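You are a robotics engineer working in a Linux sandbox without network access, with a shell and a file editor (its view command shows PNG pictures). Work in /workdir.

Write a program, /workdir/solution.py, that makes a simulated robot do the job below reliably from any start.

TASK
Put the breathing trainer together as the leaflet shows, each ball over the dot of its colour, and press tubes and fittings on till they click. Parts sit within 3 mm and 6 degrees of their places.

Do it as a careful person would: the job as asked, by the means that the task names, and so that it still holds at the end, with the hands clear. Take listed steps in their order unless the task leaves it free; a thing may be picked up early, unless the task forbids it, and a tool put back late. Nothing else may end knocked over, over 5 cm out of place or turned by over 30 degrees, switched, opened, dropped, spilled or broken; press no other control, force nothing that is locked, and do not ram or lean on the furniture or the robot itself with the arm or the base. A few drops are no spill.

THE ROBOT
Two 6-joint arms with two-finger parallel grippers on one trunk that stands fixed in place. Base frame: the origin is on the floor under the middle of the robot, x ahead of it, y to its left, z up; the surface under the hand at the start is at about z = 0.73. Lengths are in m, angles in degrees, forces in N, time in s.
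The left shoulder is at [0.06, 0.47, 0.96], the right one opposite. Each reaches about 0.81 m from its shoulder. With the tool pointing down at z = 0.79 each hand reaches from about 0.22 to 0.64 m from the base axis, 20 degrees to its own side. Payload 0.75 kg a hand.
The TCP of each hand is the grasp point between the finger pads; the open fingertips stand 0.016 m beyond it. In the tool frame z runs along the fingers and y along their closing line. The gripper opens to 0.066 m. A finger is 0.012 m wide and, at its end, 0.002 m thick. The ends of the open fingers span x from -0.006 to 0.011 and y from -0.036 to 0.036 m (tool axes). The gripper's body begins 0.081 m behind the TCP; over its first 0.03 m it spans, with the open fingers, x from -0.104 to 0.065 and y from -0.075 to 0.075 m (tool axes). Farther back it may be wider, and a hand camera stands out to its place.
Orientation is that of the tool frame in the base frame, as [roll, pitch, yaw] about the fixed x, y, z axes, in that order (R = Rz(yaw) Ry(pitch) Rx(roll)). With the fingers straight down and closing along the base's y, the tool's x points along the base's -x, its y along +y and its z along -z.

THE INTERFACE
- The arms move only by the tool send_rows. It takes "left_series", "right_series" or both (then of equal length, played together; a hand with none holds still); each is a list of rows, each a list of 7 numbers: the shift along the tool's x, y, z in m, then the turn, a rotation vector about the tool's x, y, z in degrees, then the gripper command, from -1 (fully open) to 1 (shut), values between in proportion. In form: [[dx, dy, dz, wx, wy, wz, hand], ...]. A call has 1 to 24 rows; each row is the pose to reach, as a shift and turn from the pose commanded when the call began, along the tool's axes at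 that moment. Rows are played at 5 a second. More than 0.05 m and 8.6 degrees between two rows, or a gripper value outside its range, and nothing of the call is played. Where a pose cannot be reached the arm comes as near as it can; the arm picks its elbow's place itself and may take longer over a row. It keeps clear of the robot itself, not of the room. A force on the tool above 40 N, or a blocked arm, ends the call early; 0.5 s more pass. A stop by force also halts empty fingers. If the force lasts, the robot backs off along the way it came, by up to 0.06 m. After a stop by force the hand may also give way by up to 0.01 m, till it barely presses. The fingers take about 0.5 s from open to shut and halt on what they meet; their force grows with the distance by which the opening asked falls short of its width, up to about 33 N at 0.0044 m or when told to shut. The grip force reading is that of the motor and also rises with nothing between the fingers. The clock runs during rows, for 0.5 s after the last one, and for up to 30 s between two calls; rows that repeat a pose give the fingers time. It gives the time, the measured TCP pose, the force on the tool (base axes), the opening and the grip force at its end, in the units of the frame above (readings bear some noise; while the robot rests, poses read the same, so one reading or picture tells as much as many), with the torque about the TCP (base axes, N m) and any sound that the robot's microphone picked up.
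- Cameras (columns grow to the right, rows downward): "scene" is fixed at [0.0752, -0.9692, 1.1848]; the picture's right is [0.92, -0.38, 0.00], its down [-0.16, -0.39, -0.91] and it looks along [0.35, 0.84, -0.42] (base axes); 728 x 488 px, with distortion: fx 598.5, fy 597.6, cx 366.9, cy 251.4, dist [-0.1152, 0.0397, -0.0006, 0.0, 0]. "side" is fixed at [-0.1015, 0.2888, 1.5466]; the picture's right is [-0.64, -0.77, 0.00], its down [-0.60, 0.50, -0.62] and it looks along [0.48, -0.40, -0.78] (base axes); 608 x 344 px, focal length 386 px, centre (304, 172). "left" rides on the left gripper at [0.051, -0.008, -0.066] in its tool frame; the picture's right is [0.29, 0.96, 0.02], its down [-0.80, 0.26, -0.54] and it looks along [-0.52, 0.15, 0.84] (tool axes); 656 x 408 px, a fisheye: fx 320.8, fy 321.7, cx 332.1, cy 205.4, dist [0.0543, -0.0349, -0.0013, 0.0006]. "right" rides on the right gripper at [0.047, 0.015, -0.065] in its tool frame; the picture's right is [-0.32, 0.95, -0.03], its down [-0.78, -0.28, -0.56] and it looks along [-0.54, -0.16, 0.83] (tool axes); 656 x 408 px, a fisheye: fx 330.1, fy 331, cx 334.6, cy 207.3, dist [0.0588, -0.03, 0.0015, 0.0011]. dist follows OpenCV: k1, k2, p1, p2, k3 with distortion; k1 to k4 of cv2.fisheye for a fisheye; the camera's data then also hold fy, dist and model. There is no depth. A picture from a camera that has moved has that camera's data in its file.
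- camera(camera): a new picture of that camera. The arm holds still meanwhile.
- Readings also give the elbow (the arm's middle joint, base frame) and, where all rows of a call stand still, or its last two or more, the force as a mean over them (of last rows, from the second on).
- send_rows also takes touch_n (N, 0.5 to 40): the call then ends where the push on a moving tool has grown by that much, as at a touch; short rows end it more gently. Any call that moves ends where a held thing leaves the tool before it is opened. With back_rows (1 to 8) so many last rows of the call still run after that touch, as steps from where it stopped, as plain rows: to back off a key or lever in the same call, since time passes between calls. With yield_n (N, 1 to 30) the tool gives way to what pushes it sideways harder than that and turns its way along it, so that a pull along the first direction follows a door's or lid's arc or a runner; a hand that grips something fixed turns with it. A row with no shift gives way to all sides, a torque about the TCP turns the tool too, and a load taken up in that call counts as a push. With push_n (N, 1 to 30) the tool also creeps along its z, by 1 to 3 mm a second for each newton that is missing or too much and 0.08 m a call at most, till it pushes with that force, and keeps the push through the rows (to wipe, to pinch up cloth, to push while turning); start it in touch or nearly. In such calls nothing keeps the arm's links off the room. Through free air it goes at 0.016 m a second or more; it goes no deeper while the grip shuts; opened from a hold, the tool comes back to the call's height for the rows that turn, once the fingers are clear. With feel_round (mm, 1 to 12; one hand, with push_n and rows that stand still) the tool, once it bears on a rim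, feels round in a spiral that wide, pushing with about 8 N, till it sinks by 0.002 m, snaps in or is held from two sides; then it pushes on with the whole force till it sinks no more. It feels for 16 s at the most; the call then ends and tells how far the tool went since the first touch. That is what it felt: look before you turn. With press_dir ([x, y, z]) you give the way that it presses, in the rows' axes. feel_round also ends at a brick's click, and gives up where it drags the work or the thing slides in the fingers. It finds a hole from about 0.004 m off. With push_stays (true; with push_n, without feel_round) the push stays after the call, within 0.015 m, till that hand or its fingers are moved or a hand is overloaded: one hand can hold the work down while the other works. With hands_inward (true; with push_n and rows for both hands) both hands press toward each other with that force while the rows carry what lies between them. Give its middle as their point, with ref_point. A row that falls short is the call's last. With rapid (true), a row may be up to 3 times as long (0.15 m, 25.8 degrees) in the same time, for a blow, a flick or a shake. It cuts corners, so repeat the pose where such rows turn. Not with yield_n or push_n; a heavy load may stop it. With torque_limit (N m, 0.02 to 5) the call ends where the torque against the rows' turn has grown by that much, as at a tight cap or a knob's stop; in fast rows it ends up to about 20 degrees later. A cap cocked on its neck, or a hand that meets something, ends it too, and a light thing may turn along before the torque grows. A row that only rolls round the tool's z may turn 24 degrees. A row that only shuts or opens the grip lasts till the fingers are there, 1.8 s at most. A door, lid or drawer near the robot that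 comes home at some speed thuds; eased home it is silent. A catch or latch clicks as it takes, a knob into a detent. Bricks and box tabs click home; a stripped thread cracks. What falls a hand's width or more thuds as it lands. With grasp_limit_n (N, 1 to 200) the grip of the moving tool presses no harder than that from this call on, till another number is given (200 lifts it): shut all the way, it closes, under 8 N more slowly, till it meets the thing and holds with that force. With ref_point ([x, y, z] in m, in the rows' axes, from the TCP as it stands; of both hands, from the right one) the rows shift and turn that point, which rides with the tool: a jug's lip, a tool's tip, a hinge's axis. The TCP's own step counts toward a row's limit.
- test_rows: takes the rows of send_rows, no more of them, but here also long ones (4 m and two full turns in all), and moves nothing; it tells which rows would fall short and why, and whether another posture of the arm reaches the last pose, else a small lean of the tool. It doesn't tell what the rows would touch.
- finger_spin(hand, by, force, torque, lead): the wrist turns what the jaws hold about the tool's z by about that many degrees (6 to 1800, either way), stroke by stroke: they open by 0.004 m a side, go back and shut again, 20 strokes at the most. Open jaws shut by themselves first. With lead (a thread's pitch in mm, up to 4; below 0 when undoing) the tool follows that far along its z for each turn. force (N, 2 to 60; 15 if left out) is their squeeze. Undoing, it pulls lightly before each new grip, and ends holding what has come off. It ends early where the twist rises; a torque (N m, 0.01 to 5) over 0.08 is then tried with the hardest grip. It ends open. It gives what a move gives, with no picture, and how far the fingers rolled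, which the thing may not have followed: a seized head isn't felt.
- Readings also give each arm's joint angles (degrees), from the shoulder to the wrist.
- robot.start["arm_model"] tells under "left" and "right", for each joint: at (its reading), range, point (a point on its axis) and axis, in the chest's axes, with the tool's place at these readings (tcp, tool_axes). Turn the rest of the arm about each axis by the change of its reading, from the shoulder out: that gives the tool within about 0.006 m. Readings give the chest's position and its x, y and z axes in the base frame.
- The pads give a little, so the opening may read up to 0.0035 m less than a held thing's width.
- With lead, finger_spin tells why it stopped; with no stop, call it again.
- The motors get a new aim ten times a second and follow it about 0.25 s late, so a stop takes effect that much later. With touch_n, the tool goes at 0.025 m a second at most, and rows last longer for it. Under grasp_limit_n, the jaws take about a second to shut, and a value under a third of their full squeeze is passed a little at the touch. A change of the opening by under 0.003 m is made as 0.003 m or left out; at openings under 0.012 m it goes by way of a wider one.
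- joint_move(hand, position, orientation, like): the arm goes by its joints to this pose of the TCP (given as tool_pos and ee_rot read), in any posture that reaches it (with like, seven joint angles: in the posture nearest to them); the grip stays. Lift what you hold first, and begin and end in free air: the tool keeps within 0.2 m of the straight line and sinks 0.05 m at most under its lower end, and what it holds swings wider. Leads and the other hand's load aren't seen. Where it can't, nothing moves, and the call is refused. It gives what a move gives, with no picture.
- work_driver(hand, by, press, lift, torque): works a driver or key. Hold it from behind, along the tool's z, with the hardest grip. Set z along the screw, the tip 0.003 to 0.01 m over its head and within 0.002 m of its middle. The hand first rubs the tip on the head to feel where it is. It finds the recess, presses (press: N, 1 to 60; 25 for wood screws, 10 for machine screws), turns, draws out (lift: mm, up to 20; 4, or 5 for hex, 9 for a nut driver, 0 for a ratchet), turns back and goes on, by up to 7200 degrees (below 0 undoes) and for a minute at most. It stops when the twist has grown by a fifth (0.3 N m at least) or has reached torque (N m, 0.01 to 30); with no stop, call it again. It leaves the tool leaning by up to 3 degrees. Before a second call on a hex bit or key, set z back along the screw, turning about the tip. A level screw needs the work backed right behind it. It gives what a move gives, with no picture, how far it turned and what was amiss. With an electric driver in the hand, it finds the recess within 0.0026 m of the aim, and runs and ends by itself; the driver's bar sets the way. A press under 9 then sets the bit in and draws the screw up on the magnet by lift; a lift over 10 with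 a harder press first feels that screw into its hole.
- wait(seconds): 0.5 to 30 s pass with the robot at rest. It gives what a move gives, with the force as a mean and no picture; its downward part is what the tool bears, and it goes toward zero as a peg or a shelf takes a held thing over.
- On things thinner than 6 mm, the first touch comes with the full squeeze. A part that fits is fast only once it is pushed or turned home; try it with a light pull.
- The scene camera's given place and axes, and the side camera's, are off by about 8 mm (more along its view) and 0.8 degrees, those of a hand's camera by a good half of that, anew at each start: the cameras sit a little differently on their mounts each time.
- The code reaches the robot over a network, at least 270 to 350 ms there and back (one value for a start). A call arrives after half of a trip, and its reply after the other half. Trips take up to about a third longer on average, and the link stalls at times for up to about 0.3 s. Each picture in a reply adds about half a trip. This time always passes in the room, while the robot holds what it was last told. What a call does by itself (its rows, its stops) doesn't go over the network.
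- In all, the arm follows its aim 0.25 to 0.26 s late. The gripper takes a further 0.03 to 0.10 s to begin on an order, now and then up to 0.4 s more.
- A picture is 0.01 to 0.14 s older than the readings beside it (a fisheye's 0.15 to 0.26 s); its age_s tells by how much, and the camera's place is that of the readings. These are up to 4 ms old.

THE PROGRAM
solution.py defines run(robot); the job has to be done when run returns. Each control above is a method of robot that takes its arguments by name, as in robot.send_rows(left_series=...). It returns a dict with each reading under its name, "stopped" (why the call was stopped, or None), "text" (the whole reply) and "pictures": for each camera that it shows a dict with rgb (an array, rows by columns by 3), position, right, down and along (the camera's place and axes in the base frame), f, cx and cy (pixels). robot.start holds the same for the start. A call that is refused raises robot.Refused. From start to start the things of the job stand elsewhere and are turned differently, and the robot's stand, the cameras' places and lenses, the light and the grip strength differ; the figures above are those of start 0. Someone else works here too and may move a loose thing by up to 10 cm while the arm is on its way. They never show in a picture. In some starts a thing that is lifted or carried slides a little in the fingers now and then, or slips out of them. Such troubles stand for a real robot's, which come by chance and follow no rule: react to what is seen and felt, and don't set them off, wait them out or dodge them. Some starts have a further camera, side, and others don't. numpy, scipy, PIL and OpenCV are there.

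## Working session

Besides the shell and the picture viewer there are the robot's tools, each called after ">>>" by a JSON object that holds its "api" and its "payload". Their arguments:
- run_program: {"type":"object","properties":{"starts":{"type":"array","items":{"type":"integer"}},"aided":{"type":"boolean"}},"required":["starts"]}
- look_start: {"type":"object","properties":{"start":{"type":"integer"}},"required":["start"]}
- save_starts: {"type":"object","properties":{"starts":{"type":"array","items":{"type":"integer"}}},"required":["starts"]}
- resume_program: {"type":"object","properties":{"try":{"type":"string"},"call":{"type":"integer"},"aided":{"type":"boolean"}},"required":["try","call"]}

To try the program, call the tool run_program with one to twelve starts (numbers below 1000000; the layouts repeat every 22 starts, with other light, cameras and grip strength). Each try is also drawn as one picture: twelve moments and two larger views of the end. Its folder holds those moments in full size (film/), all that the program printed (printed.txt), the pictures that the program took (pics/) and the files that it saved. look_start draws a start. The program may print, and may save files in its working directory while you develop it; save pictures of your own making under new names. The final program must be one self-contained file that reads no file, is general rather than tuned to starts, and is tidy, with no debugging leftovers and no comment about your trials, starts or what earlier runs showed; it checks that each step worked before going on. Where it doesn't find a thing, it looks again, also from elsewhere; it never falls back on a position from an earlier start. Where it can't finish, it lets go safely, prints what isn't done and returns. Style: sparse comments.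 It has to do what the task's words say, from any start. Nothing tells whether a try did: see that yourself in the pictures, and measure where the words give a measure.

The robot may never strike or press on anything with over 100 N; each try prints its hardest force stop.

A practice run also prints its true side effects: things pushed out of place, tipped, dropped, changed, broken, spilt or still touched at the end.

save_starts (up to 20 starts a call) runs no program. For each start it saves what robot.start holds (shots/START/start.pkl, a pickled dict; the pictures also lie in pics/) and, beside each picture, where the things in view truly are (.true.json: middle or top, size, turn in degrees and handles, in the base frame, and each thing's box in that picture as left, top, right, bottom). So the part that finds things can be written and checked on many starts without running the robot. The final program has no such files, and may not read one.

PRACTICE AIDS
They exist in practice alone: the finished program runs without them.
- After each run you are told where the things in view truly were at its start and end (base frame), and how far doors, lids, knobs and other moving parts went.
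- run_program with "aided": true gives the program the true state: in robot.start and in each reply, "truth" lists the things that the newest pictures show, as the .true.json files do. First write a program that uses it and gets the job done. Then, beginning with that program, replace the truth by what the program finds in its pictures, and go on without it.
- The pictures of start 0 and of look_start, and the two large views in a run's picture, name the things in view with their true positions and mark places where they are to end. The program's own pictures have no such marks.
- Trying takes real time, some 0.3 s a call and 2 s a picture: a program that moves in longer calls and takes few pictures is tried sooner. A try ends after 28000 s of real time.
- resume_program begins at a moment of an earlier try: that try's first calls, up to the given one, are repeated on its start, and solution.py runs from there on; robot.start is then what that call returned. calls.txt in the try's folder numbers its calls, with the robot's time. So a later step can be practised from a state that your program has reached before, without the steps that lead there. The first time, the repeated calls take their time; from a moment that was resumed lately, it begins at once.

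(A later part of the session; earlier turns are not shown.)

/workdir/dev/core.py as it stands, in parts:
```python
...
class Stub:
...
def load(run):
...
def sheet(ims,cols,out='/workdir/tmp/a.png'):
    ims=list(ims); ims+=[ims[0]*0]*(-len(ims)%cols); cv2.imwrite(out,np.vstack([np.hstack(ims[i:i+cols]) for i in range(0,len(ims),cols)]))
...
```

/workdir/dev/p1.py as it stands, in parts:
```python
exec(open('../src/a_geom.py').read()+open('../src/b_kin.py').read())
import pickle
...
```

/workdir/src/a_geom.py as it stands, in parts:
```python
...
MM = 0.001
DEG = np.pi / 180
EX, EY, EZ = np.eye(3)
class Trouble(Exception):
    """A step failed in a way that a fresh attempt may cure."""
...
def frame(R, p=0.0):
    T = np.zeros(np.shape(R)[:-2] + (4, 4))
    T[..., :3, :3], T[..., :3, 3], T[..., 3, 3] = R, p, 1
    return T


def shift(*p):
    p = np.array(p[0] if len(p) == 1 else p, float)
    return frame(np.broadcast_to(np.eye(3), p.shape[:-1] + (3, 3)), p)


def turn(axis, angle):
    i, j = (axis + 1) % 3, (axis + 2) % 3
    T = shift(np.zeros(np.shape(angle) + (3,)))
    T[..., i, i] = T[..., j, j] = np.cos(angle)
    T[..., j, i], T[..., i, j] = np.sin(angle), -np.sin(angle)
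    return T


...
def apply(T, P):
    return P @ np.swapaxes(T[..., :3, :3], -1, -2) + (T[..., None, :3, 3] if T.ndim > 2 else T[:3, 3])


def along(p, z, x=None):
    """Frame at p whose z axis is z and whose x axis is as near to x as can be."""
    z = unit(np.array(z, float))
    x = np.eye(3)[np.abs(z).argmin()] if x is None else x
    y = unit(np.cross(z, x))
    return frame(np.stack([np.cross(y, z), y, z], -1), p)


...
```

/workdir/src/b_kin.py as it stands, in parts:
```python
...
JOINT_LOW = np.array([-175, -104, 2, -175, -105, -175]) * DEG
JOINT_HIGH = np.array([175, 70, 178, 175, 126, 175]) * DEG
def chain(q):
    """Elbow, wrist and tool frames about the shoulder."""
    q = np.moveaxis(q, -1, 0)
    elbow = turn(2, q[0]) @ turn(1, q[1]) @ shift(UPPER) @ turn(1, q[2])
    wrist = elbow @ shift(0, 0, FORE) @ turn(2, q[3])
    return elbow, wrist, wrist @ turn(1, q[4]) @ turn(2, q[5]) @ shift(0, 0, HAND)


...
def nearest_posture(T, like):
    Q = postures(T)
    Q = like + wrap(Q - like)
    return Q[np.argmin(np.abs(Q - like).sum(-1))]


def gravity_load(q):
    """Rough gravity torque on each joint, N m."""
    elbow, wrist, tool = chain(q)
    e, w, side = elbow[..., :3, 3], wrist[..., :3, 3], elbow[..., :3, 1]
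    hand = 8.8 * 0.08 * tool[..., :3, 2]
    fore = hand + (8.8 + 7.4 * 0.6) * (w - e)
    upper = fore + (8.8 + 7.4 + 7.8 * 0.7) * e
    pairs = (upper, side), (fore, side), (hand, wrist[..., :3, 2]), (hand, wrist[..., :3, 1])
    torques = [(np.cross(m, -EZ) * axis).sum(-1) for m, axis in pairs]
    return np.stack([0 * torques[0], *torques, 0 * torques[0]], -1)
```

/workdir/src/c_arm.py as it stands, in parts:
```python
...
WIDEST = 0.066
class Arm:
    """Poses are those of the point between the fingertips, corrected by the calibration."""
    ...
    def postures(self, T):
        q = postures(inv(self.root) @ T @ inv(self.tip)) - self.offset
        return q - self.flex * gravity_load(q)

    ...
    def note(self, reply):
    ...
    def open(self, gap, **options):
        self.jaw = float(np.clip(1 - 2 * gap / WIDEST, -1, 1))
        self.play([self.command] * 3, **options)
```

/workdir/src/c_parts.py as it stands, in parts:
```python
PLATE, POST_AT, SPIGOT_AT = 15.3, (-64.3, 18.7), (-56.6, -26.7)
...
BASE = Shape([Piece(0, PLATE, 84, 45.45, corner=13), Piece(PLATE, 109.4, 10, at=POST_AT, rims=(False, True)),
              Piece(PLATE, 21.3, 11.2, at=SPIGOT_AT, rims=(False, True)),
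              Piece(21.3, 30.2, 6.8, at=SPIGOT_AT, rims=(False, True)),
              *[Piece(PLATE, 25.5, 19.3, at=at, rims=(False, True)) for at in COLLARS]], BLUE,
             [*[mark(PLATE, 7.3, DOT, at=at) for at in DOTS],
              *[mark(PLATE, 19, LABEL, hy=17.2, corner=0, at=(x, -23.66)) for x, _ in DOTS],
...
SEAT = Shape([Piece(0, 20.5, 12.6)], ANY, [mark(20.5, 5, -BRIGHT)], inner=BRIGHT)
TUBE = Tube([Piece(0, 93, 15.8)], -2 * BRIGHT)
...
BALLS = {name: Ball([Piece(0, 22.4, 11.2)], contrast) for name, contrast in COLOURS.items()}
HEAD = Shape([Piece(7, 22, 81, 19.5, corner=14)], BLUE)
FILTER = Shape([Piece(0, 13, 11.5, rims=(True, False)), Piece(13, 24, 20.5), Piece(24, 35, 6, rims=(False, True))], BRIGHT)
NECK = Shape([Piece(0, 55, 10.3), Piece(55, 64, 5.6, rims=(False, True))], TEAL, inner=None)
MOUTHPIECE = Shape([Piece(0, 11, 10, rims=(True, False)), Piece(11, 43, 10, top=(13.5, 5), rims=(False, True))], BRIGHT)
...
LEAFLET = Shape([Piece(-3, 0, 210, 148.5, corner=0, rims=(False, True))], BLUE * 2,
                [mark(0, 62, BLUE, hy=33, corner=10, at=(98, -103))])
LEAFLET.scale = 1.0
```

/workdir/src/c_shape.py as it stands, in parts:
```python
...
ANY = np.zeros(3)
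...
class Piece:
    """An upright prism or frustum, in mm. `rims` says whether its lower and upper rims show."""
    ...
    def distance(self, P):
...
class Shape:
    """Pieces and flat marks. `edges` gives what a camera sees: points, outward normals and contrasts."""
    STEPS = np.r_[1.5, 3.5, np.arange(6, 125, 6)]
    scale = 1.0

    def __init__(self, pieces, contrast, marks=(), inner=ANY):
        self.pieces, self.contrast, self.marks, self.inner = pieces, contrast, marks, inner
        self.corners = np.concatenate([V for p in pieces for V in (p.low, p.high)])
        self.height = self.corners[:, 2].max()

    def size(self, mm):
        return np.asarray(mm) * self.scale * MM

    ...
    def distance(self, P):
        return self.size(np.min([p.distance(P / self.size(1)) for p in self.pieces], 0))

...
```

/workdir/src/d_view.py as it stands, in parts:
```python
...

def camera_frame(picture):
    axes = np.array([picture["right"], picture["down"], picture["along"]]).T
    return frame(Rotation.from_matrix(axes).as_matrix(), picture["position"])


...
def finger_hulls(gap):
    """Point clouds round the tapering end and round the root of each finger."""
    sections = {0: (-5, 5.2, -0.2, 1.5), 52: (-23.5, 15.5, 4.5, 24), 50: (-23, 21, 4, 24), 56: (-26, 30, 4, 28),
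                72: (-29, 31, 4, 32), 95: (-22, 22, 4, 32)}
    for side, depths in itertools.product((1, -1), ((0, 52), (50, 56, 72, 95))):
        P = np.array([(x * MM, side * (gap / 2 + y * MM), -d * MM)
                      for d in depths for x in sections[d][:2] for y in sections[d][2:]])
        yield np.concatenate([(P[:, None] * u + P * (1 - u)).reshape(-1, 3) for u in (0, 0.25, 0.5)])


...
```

View /workdir/tmp/a.png

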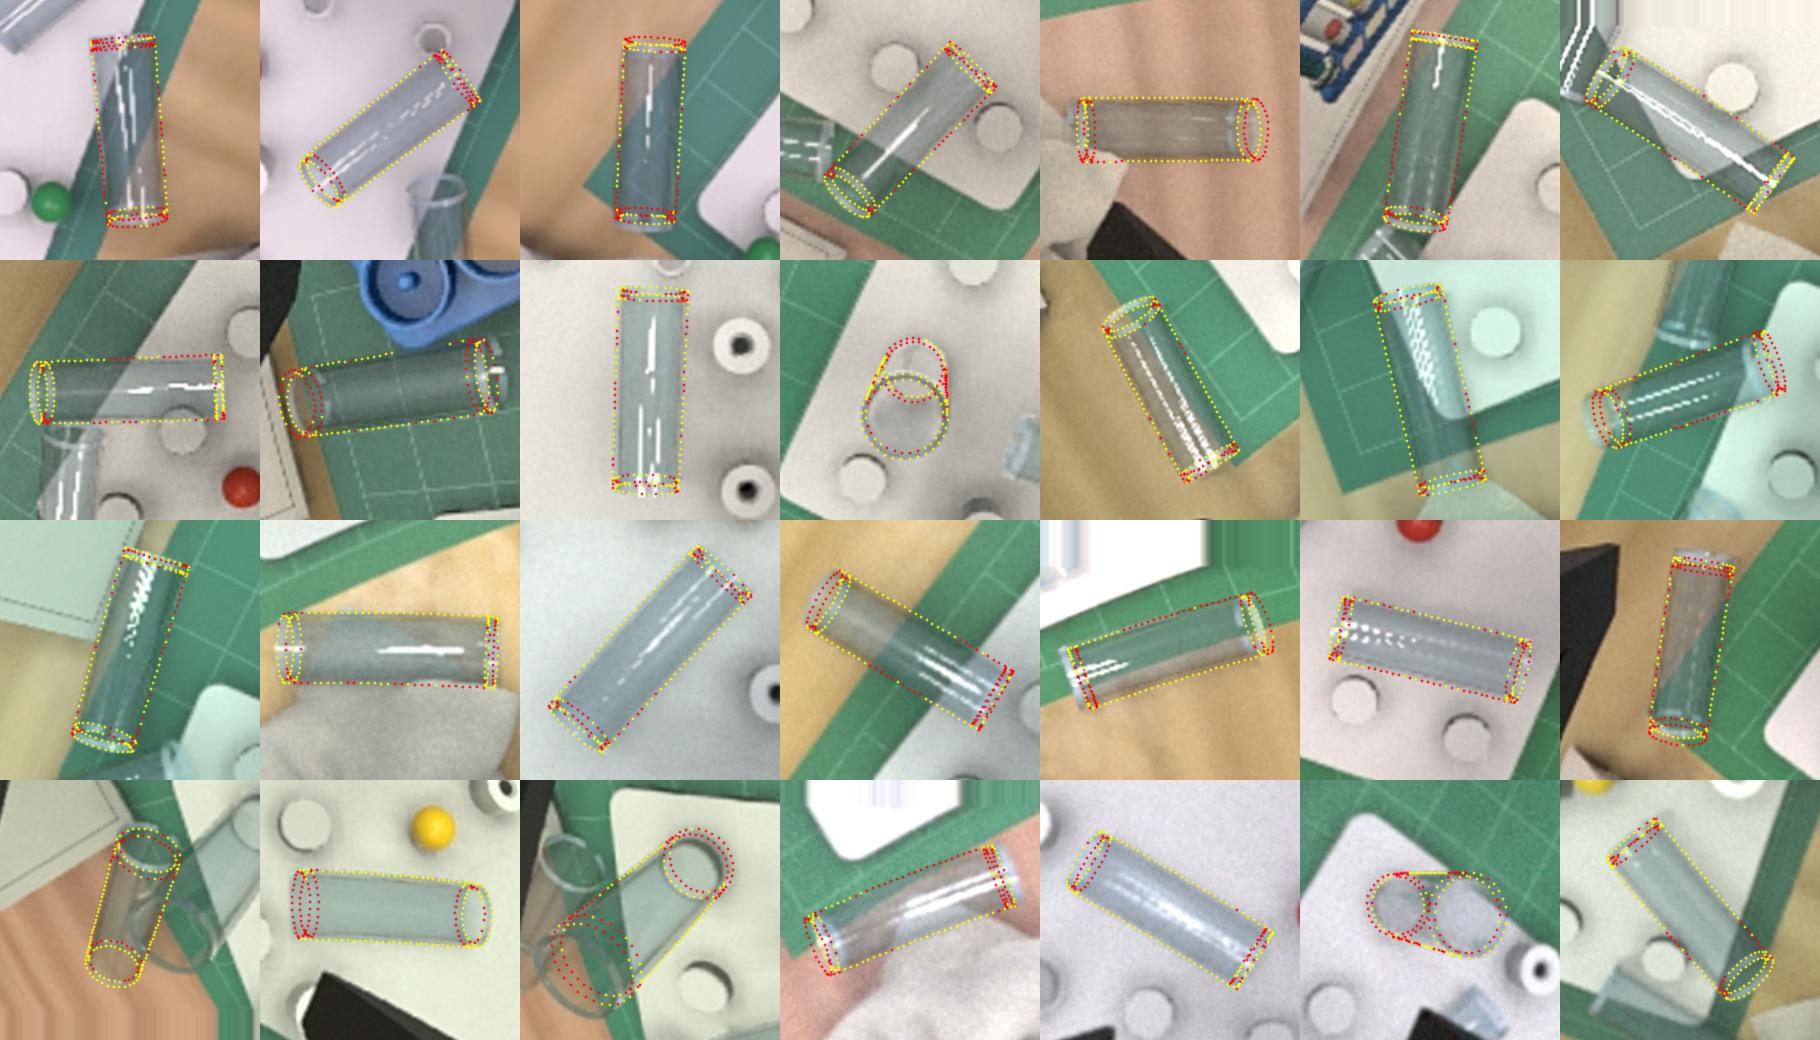

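```bash
cd /workdir/dev && cat > t4.py <<'E'
from core import *
ims=[]
for s in (4,10,16,7):
    p=pickle.load(open('../shots/%d/start.pkl'%s,'rb'))['pictures']['scene']; T=camera_frame(p); im=np.clip(p['rgb'][...,::-1].astype('f')*2.2,0,255).astype('u1').copy()
    K=np.array([[p['f'],0,p['cx']],[0,p.get('fy',p['f']),p['cy']],[0,0,1]])
    for (x,z),c in(((.18,.83),(0,0,255)),((.15,.83),(0,255,0)),((.18,.79),(255,0,0)),((.15,.76),(0,255,255))):
        P=apply(inv(T),np.array([[x,y,z] for y in np.arange(-.6,.61,.02)])); P=P[(P[:,2]>.1)&(np.abs(P[:,:2]/P[:,2:]).max(1)<.7)]
        for u in cv2.projectPoints(P,np.zeros(3),np.zeros(3),K,np.array(p.get('dist',[0]*5),float))[0][:,0]: cv2.circle(im,(int(u[0]),int(u[1])),1,c,-1)
    ims.append(cv2.resize(im,(728,488)))
sheet(ims,2)
E
python t4.py
```

```text
(no output)
```

View /workdir/tmp/a.png

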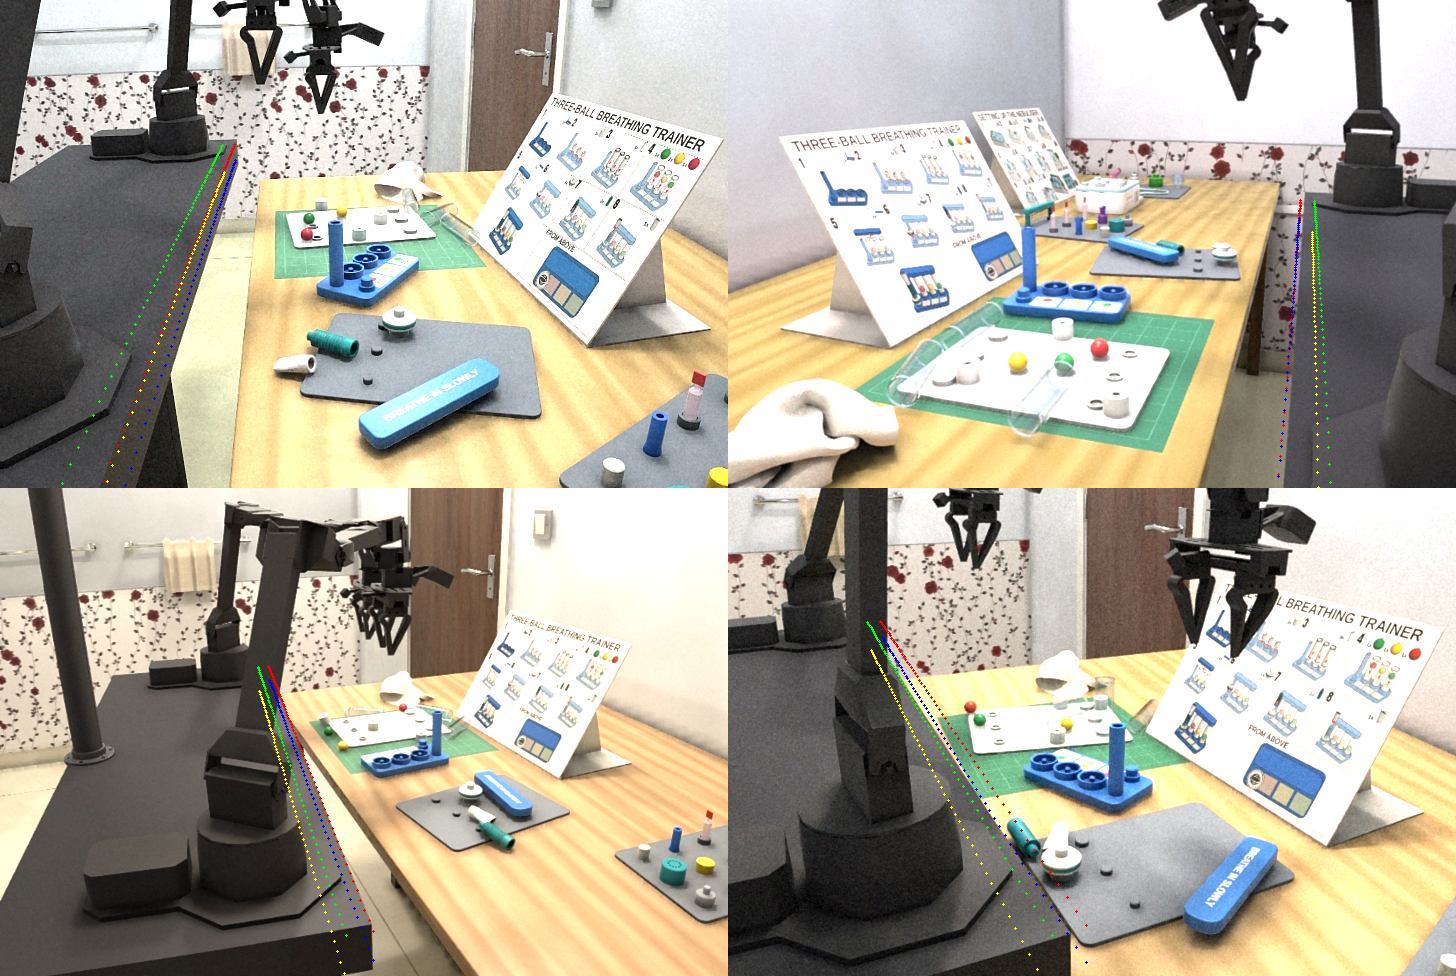

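```bash
cd /workdir && python - <<'E'
p='src/b_kin.py'; s=open(p).read()
s=s.replace('''def gravity_load(q):''','''def torques(q, point, force, moment=0.0):
    """Joint torques that balance a load at a point given about the shoulder."""
    elbow, wrist, tool = chain(q)
    axes = np.array([EZ, elbow[:3, 1], elbow[:3, 1], wrist[:3, 2], wrist[:3, 1], tool[:3, 2]])
    origins = np.array([0 * EZ, 0 * EZ, elbow[:3, 3], *[wrist[:3, 3]] * 3])
    return ((np.cross(point - origins, force) + moment) * axes).sum(1)


def gravity_load(q):''')
s=s.replace("    torques = [(np.cross(m, -EZ) * axis).sum(-1) for m, axis in pairs]\n    return np.stack([0 * torques[0], *torques, 0 * torques[0]], -1)","    loads = [(np.cross(m, -EZ) * axis).sum(-1) for m, axis in pairs]\n    return np.stack([0 * loads[0], *loads, 0 * loads[0]], -1)")
open(p,'w').write(s)
E
cd dev && cat > k1.py <<'E'
from core import *
def data(run):
    L=pickle.load(open('../runs/%s/log.pkl'%run,'rb')); rb=Stub(L[0]['r']); arms={s:Arm(rb,s) for s in('left','right')}; D=[]
    for e in L[1:]:
        if e['n']=='joint_move' and 'r' in e:
            a=arms[e['kw']['hand']]; a.note(e['r']); k=e['kw']
            c=nearest_posture(inv(a.shoulder)@frame(Rotation.from_euler('xyz',k['orientation'],degrees=True).as_matrix(),k['position']),a.q)
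        elif e['n']=='wait':
            a.note(e['r']); tau=torques(a.q,chain(a.q)[2][:3,3],np.array(e['r'][a.side+'_ft_force']),np.array(e['r'][a.side+'_wrist_torque']))
            D.append((a.side=='left',(a.q-c)/DEG,tau,gravity_load(a.q),a.q))
    return [np.array(x) for x in zip(*D)]
allD=[data('009_start%d'%s) for s in range(110,121)]
for D in allD[:3]+[[np.concatenate(x) for x in zip(*allD)]]:
    left,e,tau,g,q=D
    for j in range(6):
        A=np.c_[tau[:,j],g[:,j],np.ones(len(e))]; x=np.linalg.lstsq(A,e[:,j],rcond=None)[0]
        print('j%d %.3f %.3f %.2f r%.3f/%.2f'%(j,*x,np.std(e[:,j]-A@x),np.std(e[:,j])),end=' | ')
    print()
E
python k1.py
```

```text
j0 0.125 0.000 -0.01 r0.120/0.13 | j1 -0.777 0.052 0.65 r0.625/0.72 | j2 0.297 -0.110 0.84 r0.289/0.54 | j3 0.276 0.897 -0.03 r0.203/0.27 | j4 -0.122 1.006 0.08 r0.314/0.41 | j5 -0.732 0.000 -0.04 r0.269/0.27 | 
j0 0.053 0.000 0.02 r0.092/0.10 | j1 -0.129 0.034 0.71 r0.723/0.73 | j2 0.194 -0.079 0.71 r0.233/0.36 | j3 0.085 1.211 0.01 r0.154/0.29 | j4 0.055 1.286 0.06 r0.194/0.28 | j5 5.809 0.000 -0.05 r0.245/0.26 | 
j0 0.091 0.000 0.00 r0.113/0.12 | j1 -0.238 -0.008 0.91 r0.700/0.72 | j2 0.211 0.247 -0.56 r0.244/0.39 | j3 -0.652 1.508 -0.02 r0.165/0.28 | j4 -0.045 0.917 -0.05 r0.191/0.24 | j5 0.901 0.000 0.05 r0.204/0.21 | 
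j0 0.068 0.000 -0.02 r0.118/0.12 | j1 -0.340 -0.009 1.04 r0.710/0.74 | j2 0.232 0.166 -0.23 r0.262/0.44 | j3 0.225 0.973 -0.00 r0.163/0.25 | j4 -0.049 0.861 0.01 r0.251/0.30 | j5 0.425 0.000 -0.02 r0.251/0.25 | 
```

```bash
cd /workdir
cat > src/h_plan.py <<'E'


# ---------------------------------------------------------------- planning

STAND = Shape([Piece(0, 835, 400, 900, corner=0, at=(-208, 0))], ANY, scale=1.0), np.eye(4)
UNSEEN = [(Shape([Piece(0, 855, 900, corner=0)], ANY, scale=1.0), np.eye(4)),
          (Shape([Piece(-50, 0, 170, 900, corner=0)], ANY, scale=1.0), shift(0.58, 0, 0.87) @ turn(1, -60 * DEG))]
PALM = np.array([*[(x, y, -101, 22) for x in (-17, 9) for y in (-60, -30, 0, 30, 60)],
                 *[(x, y, z, r) for x, z, r in ((51, -85, 18), (-90, -122, 23), (-98, -138, 23)) for y in (-10, 10)],
                 (35, 0, -105, 20), (-58, 0, -128, 26), *[(-4, 0, -z, 35) for z in (135, 175, 215, 245)]]) * MM
LIFTS = np.array([0, 12, 35, 70]) * MM


def soft(x, hard, easy):
    """A cost that is zero from `easy` up, one at `hard`, and endless below."""
    return np.where(x >= hard, np.clip((easy - x) / (easy - hard), 0, 1) ** 2, np.inf)


def strain(q):
    """Cost of a posture near a joint limit, a stretched elbow or a straight wrist."""
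    limits = soft(np.minimum(q - JOINT_LOW, JOINT_HIGH - q), 4 * DEG, 16 * DEG).sum(-1)
    wrist = np.abs(q[..., 4])
    return (limits + soft(q[..., 2], 36 * DEG, 55 * DEG) + soft(wrist, 10 * DEG, 30 * DEG)
            + soft(-wrist, -102 * DEG, -92 * DEG) + 0.1 * np.square(q[..., 3]))


def hand_spheres(gap):
    fingers = []
    for depth in (0, 6, 13, 21, 30, 40, 52, 62, 72, 85):
        x0, x1, *ys = (np.interp(depth, list(FINGER), column) for column in np.transpose(list(FINGER.values())))
        fingers += [(x * MM, side * (gap / 2 + y * MM), -depth * MM, 0)
                    for x in np.linspace(x0, x1, 2 + int((x1 - x0) / 14)) for y in ys for side in (1, -1)]
    return np.r_[fingers, PALM]


def part_spheres(shape, T):
    P = np.concatenate([(p.low + (p.high - p.low) * u)[::2] for p in shape.pieces
                        for u in np.linspace(0, 1, 2 + int(np.ptp(p.z) / 20))])
    return np.c_[apply(T, shape.size(P)), np.zeros(len(P))]


class Space:
    """The table and the things that a hand has to keep off."""

    def __init__(self, table, things):
        self.table, self.things = table, [STAND, *things]

    def clearance(self, T, spheres, far=40 * MM):
        P = apply(T.reshape(-1, 4, 4), spheres[:, :3])
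        r = np.broadcast_to(spheres[:, 3], P.shape[:2])
        d = np.minimum(P[..., 2] - r - self.table, far)
        for shape, pose in self.things:
            box = apply(pose, shape.size(shape.corners))
            low, high = box.min(0) - far, box.max(0) + far
            near = P[..., 2] - r < high[2]
            for k in (0, 1):
                near &= (P[..., k] + r > low[k]) & (P[..., k] - r < high[k])
            d[near] = np.minimum(d[near], shape.distance(apply(inv(pose), P[near])) - r[near])
        return d.min(1).reshape(T.shape[:-2])

    def descent(self, arm, T, spheres, lifts=LIFTS):
        """Cost of coming straight down to each pose, and the posture at the bottom."""
        path = shift(np.outer(lifts, EZ))[:, None] @ T.reshape(-1, 4, 4)
        Q = arm.postures(path)
        cost = strain(Q).max(0) + soft(-np.abs(np.diff(Q, axis=0)).max((0, -1)), -40 * DEG, -20 * DEG)
        q, cost = Q[0, np.arange(len(cost)), cost.argmin(1)], cost.min(1)
        for lifted in path:
            ok = np.isfinite(cost)
            cost[ok] += soft(self.clearance(lifted[ok], spheres, 10 * MM), 1.5 * MM, 8 * MM)
        return cost.reshape(T.shape[:-2]), q.reshape(*T.shape[:-2], 6)

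    def viewpoint(self, arm, point, distance, direction=-EZ):
        """A posture from which the point shows in the clear part of the hand's picture, or None."""
        round_, lean, roll = np.meshgrid(np.arange(0, 360, 45) * DEG, np.arange(0, 51, 10) * DEG, np.arange(0, 360, 20) * DEG)
        sight = along(arm.eye[:3, 3], arm.eye[:3, :3] @ [0, -0.27, 1], EX)
        T = (along(point, direction) @ turn(2, round_) @ turn(1, lean) @ turn(2, roll) @ shift(0, 0, -distance) @ inv(sight))
        Q = arm.postures(T)
        cost = strain(Q) + 3 * lean[..., None] + 0.1 * np.abs(Q - arm.q).sum(-1) + 0.3 * np.abs(Q[..., 5])
        cost += soft(self.clearance(T, hand_spheres(WIDEST)), 20 * MM, 35 * MM)[..., None]
        best = np.unravel_index(np.argmin(np.nan_to_num(cost, nan=np.inf, posinf=np.inf)), cost.shape)
        return Q[best] if np.isfinite(cost[best]) else None

    def passable(self, arm, route, spheres):
        path = np.concatenate([np.linspace(a, b, int(np.abs(b - a).max() / (2 * DEG)) + 2) for a, b in zip(route, route[1:])])
        T = arm.pose(path)
        room = self.clearance(T, spheres)
        gone = np.r_[0, np.cumsum(norm(np.diff(T[:, :3, 3], axis=0), axis=1))]
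        wanted = np.minimum(room[0] + 0.15 * gone, room[-1] + 0.15 * (gone[-1] - gone))
        return (room > np.minimum(wanted - 4 * MM, 22 * MM)).all()

    def route(self, arm, goal, spheres):
        """Postures to pass through on the way to the goal."""
        start, up = arm.q, -np.eye(6)[1] * DEG
        options = [[]]
        for a in (6, 12, 20, 30):
            options += [[(start + goal) / 2 + 1.5 * a * up], [goal + a * up], [start + a * up]]
            options += [[start + a * up, goal + b * up] for b in (6, 12, 20, 30)]
        dice = np.random.default_rng(0)
        for _ in range(150):
            options.append([q + dice.normal(size=6) * [5, 8, 10, 15, 15, 15] * DEG + 15 * up for q in (start, goal)])
        for vias in options:
            if all(np.isfinite(strain(q)) for q in vias) and self.passable(arm, [start, *vias, goal], spheres):
                return [*vias, goal]
        raise Trouble("no free way for the hand")


def grips(shape, upright):
    """Hand poses on a part, in its frame: by height and tilt along the first axis, by turn about it along the second."""
    at, heights, depth, _ = HOLDS[shape]
    tilts = np.arange(-50, 51, 10) if upright else np.r_[np.arange(-110, -39, 10), np.arange(40, 111, 10)]
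    height, tilt = (a.ravel() for a in np.meshgrid(heights, tilts * DEG))
    G = shift(shape.size(np.outer(height, EZ))) @ turn(1, np.pi + tilt) @ shift(0, 0, depth * MM)
    spins = np.arange(0, 360, 180 if shape in (HEAD, MOUTHPIECE) else 15) * DEG
    return shift(shape.size([*at, 0])) @ turn(2, spins) @ G[:, None], tilt


def likenesses(shape):
    """The turns of a part that leave it looking the same."""
    if shape in (HEAD, BASE):
        return np.eye(4)[None]
    spins = turn(2, np.arange(0, 360, 180 if shape is MOUTHPIECE else 15) * DEG)
    if isinstance(shape, Ball):
        middle = shift(shape.middle(np.eye(4)))
        return (middle @ spins[:, None] @ turn(1, np.arange(-60, 61, 15) * DEG) @ inv(middle)).reshape(-1, 4, 4)
    return spins
E
python - <<'E'
p='src/c_shape.py'; s=open(p).read()
s=s.replace('''    def __init__(self, pieces, contrast, marks=(), inner=ANY):
''','''    def __init__(self, pieces, contrast, marks=(), inner=ANY, scale=None):
        if scale:
            self.scale = scale
''').replace("    scale = 1.0\n","    scale = 1.03\n")
open(p,'w').write(s)
p='src/c_parts.py'; s=open(p).read()
s=s.replace("at=(98, -103))])\nLEAFLET.scale = 1.0\n","at=(98, -103))], scale=1.0)\n")
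s+='''
# Where a part is gripped: its axis, the heights along it, how far the fingertips pass it, and its width there.
HOLDS = {BASE: (POST_AT, [94], 7, 20), SEAT: ((0, 0), [16], 4, 25.2), TUBE: ((0, 0), [80, 70], 8, 31.6),
         HEAD: ((0, 0), [15], 5, 39), FILTER: ((0, 0), [20], 5, 41), NECK: ((0, 0), [44, 34], 5, 20.6),
         MOUTHPIECE: ((0, 0), [27], 5, 23), **{ball: ((0, 0), [11.2], 4.5, 22.4) for ball in BALLS.values()}}
'''
open(p,'w').write(s)
p='src/d_view.py'; s=open(p).read()
s=s.replace('''    sections = {0: (-5, 5.2, -0.2, 1.5), 52: (-23.5, 15.5, 4.5, 24), 50: (-23, 21, 4, 24), 56: (-26, 30, 4, 28),
                72: (-29, 31, 4, 32), 95: (-22, 22, 4, 32)}
    for side, depths in itertools.product((1, -1), ((0, 52), (50, 56, 72, 95))):''','''    for side, depths in itertools.product((1, -1), ((0, 50), (51, 56, 72, 95))):''').replace("for x in sections[d][:2] for y in sections[d][2:]","for x in FINGER[d][:2] for y in FINGER[d][2:]")
s=s.replace('''def camera_frame(picture):''','''# A finger's extent in x and y at some distances behind its tip, in mm.
FINGER = {0: (-5, 5.2, -0.2, 1.5), 50: (-22.8, 15.1, 4.3, 23.1), 51: (-23, 21, 4, 24), 56: (-26, 30, 4, 28),
          72: (-29, 31, 4, 32), 95: (-22, 22, 4, 32)}


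def camera_frame(picture):''')
open(p,'w').write(s)
E
cat src/order.txt
```

```text
a_geom.py b_kin.py c_arm.py c_shape.py c_parts.py d_view.py e_fit.py f_calib.py g_find.py
```

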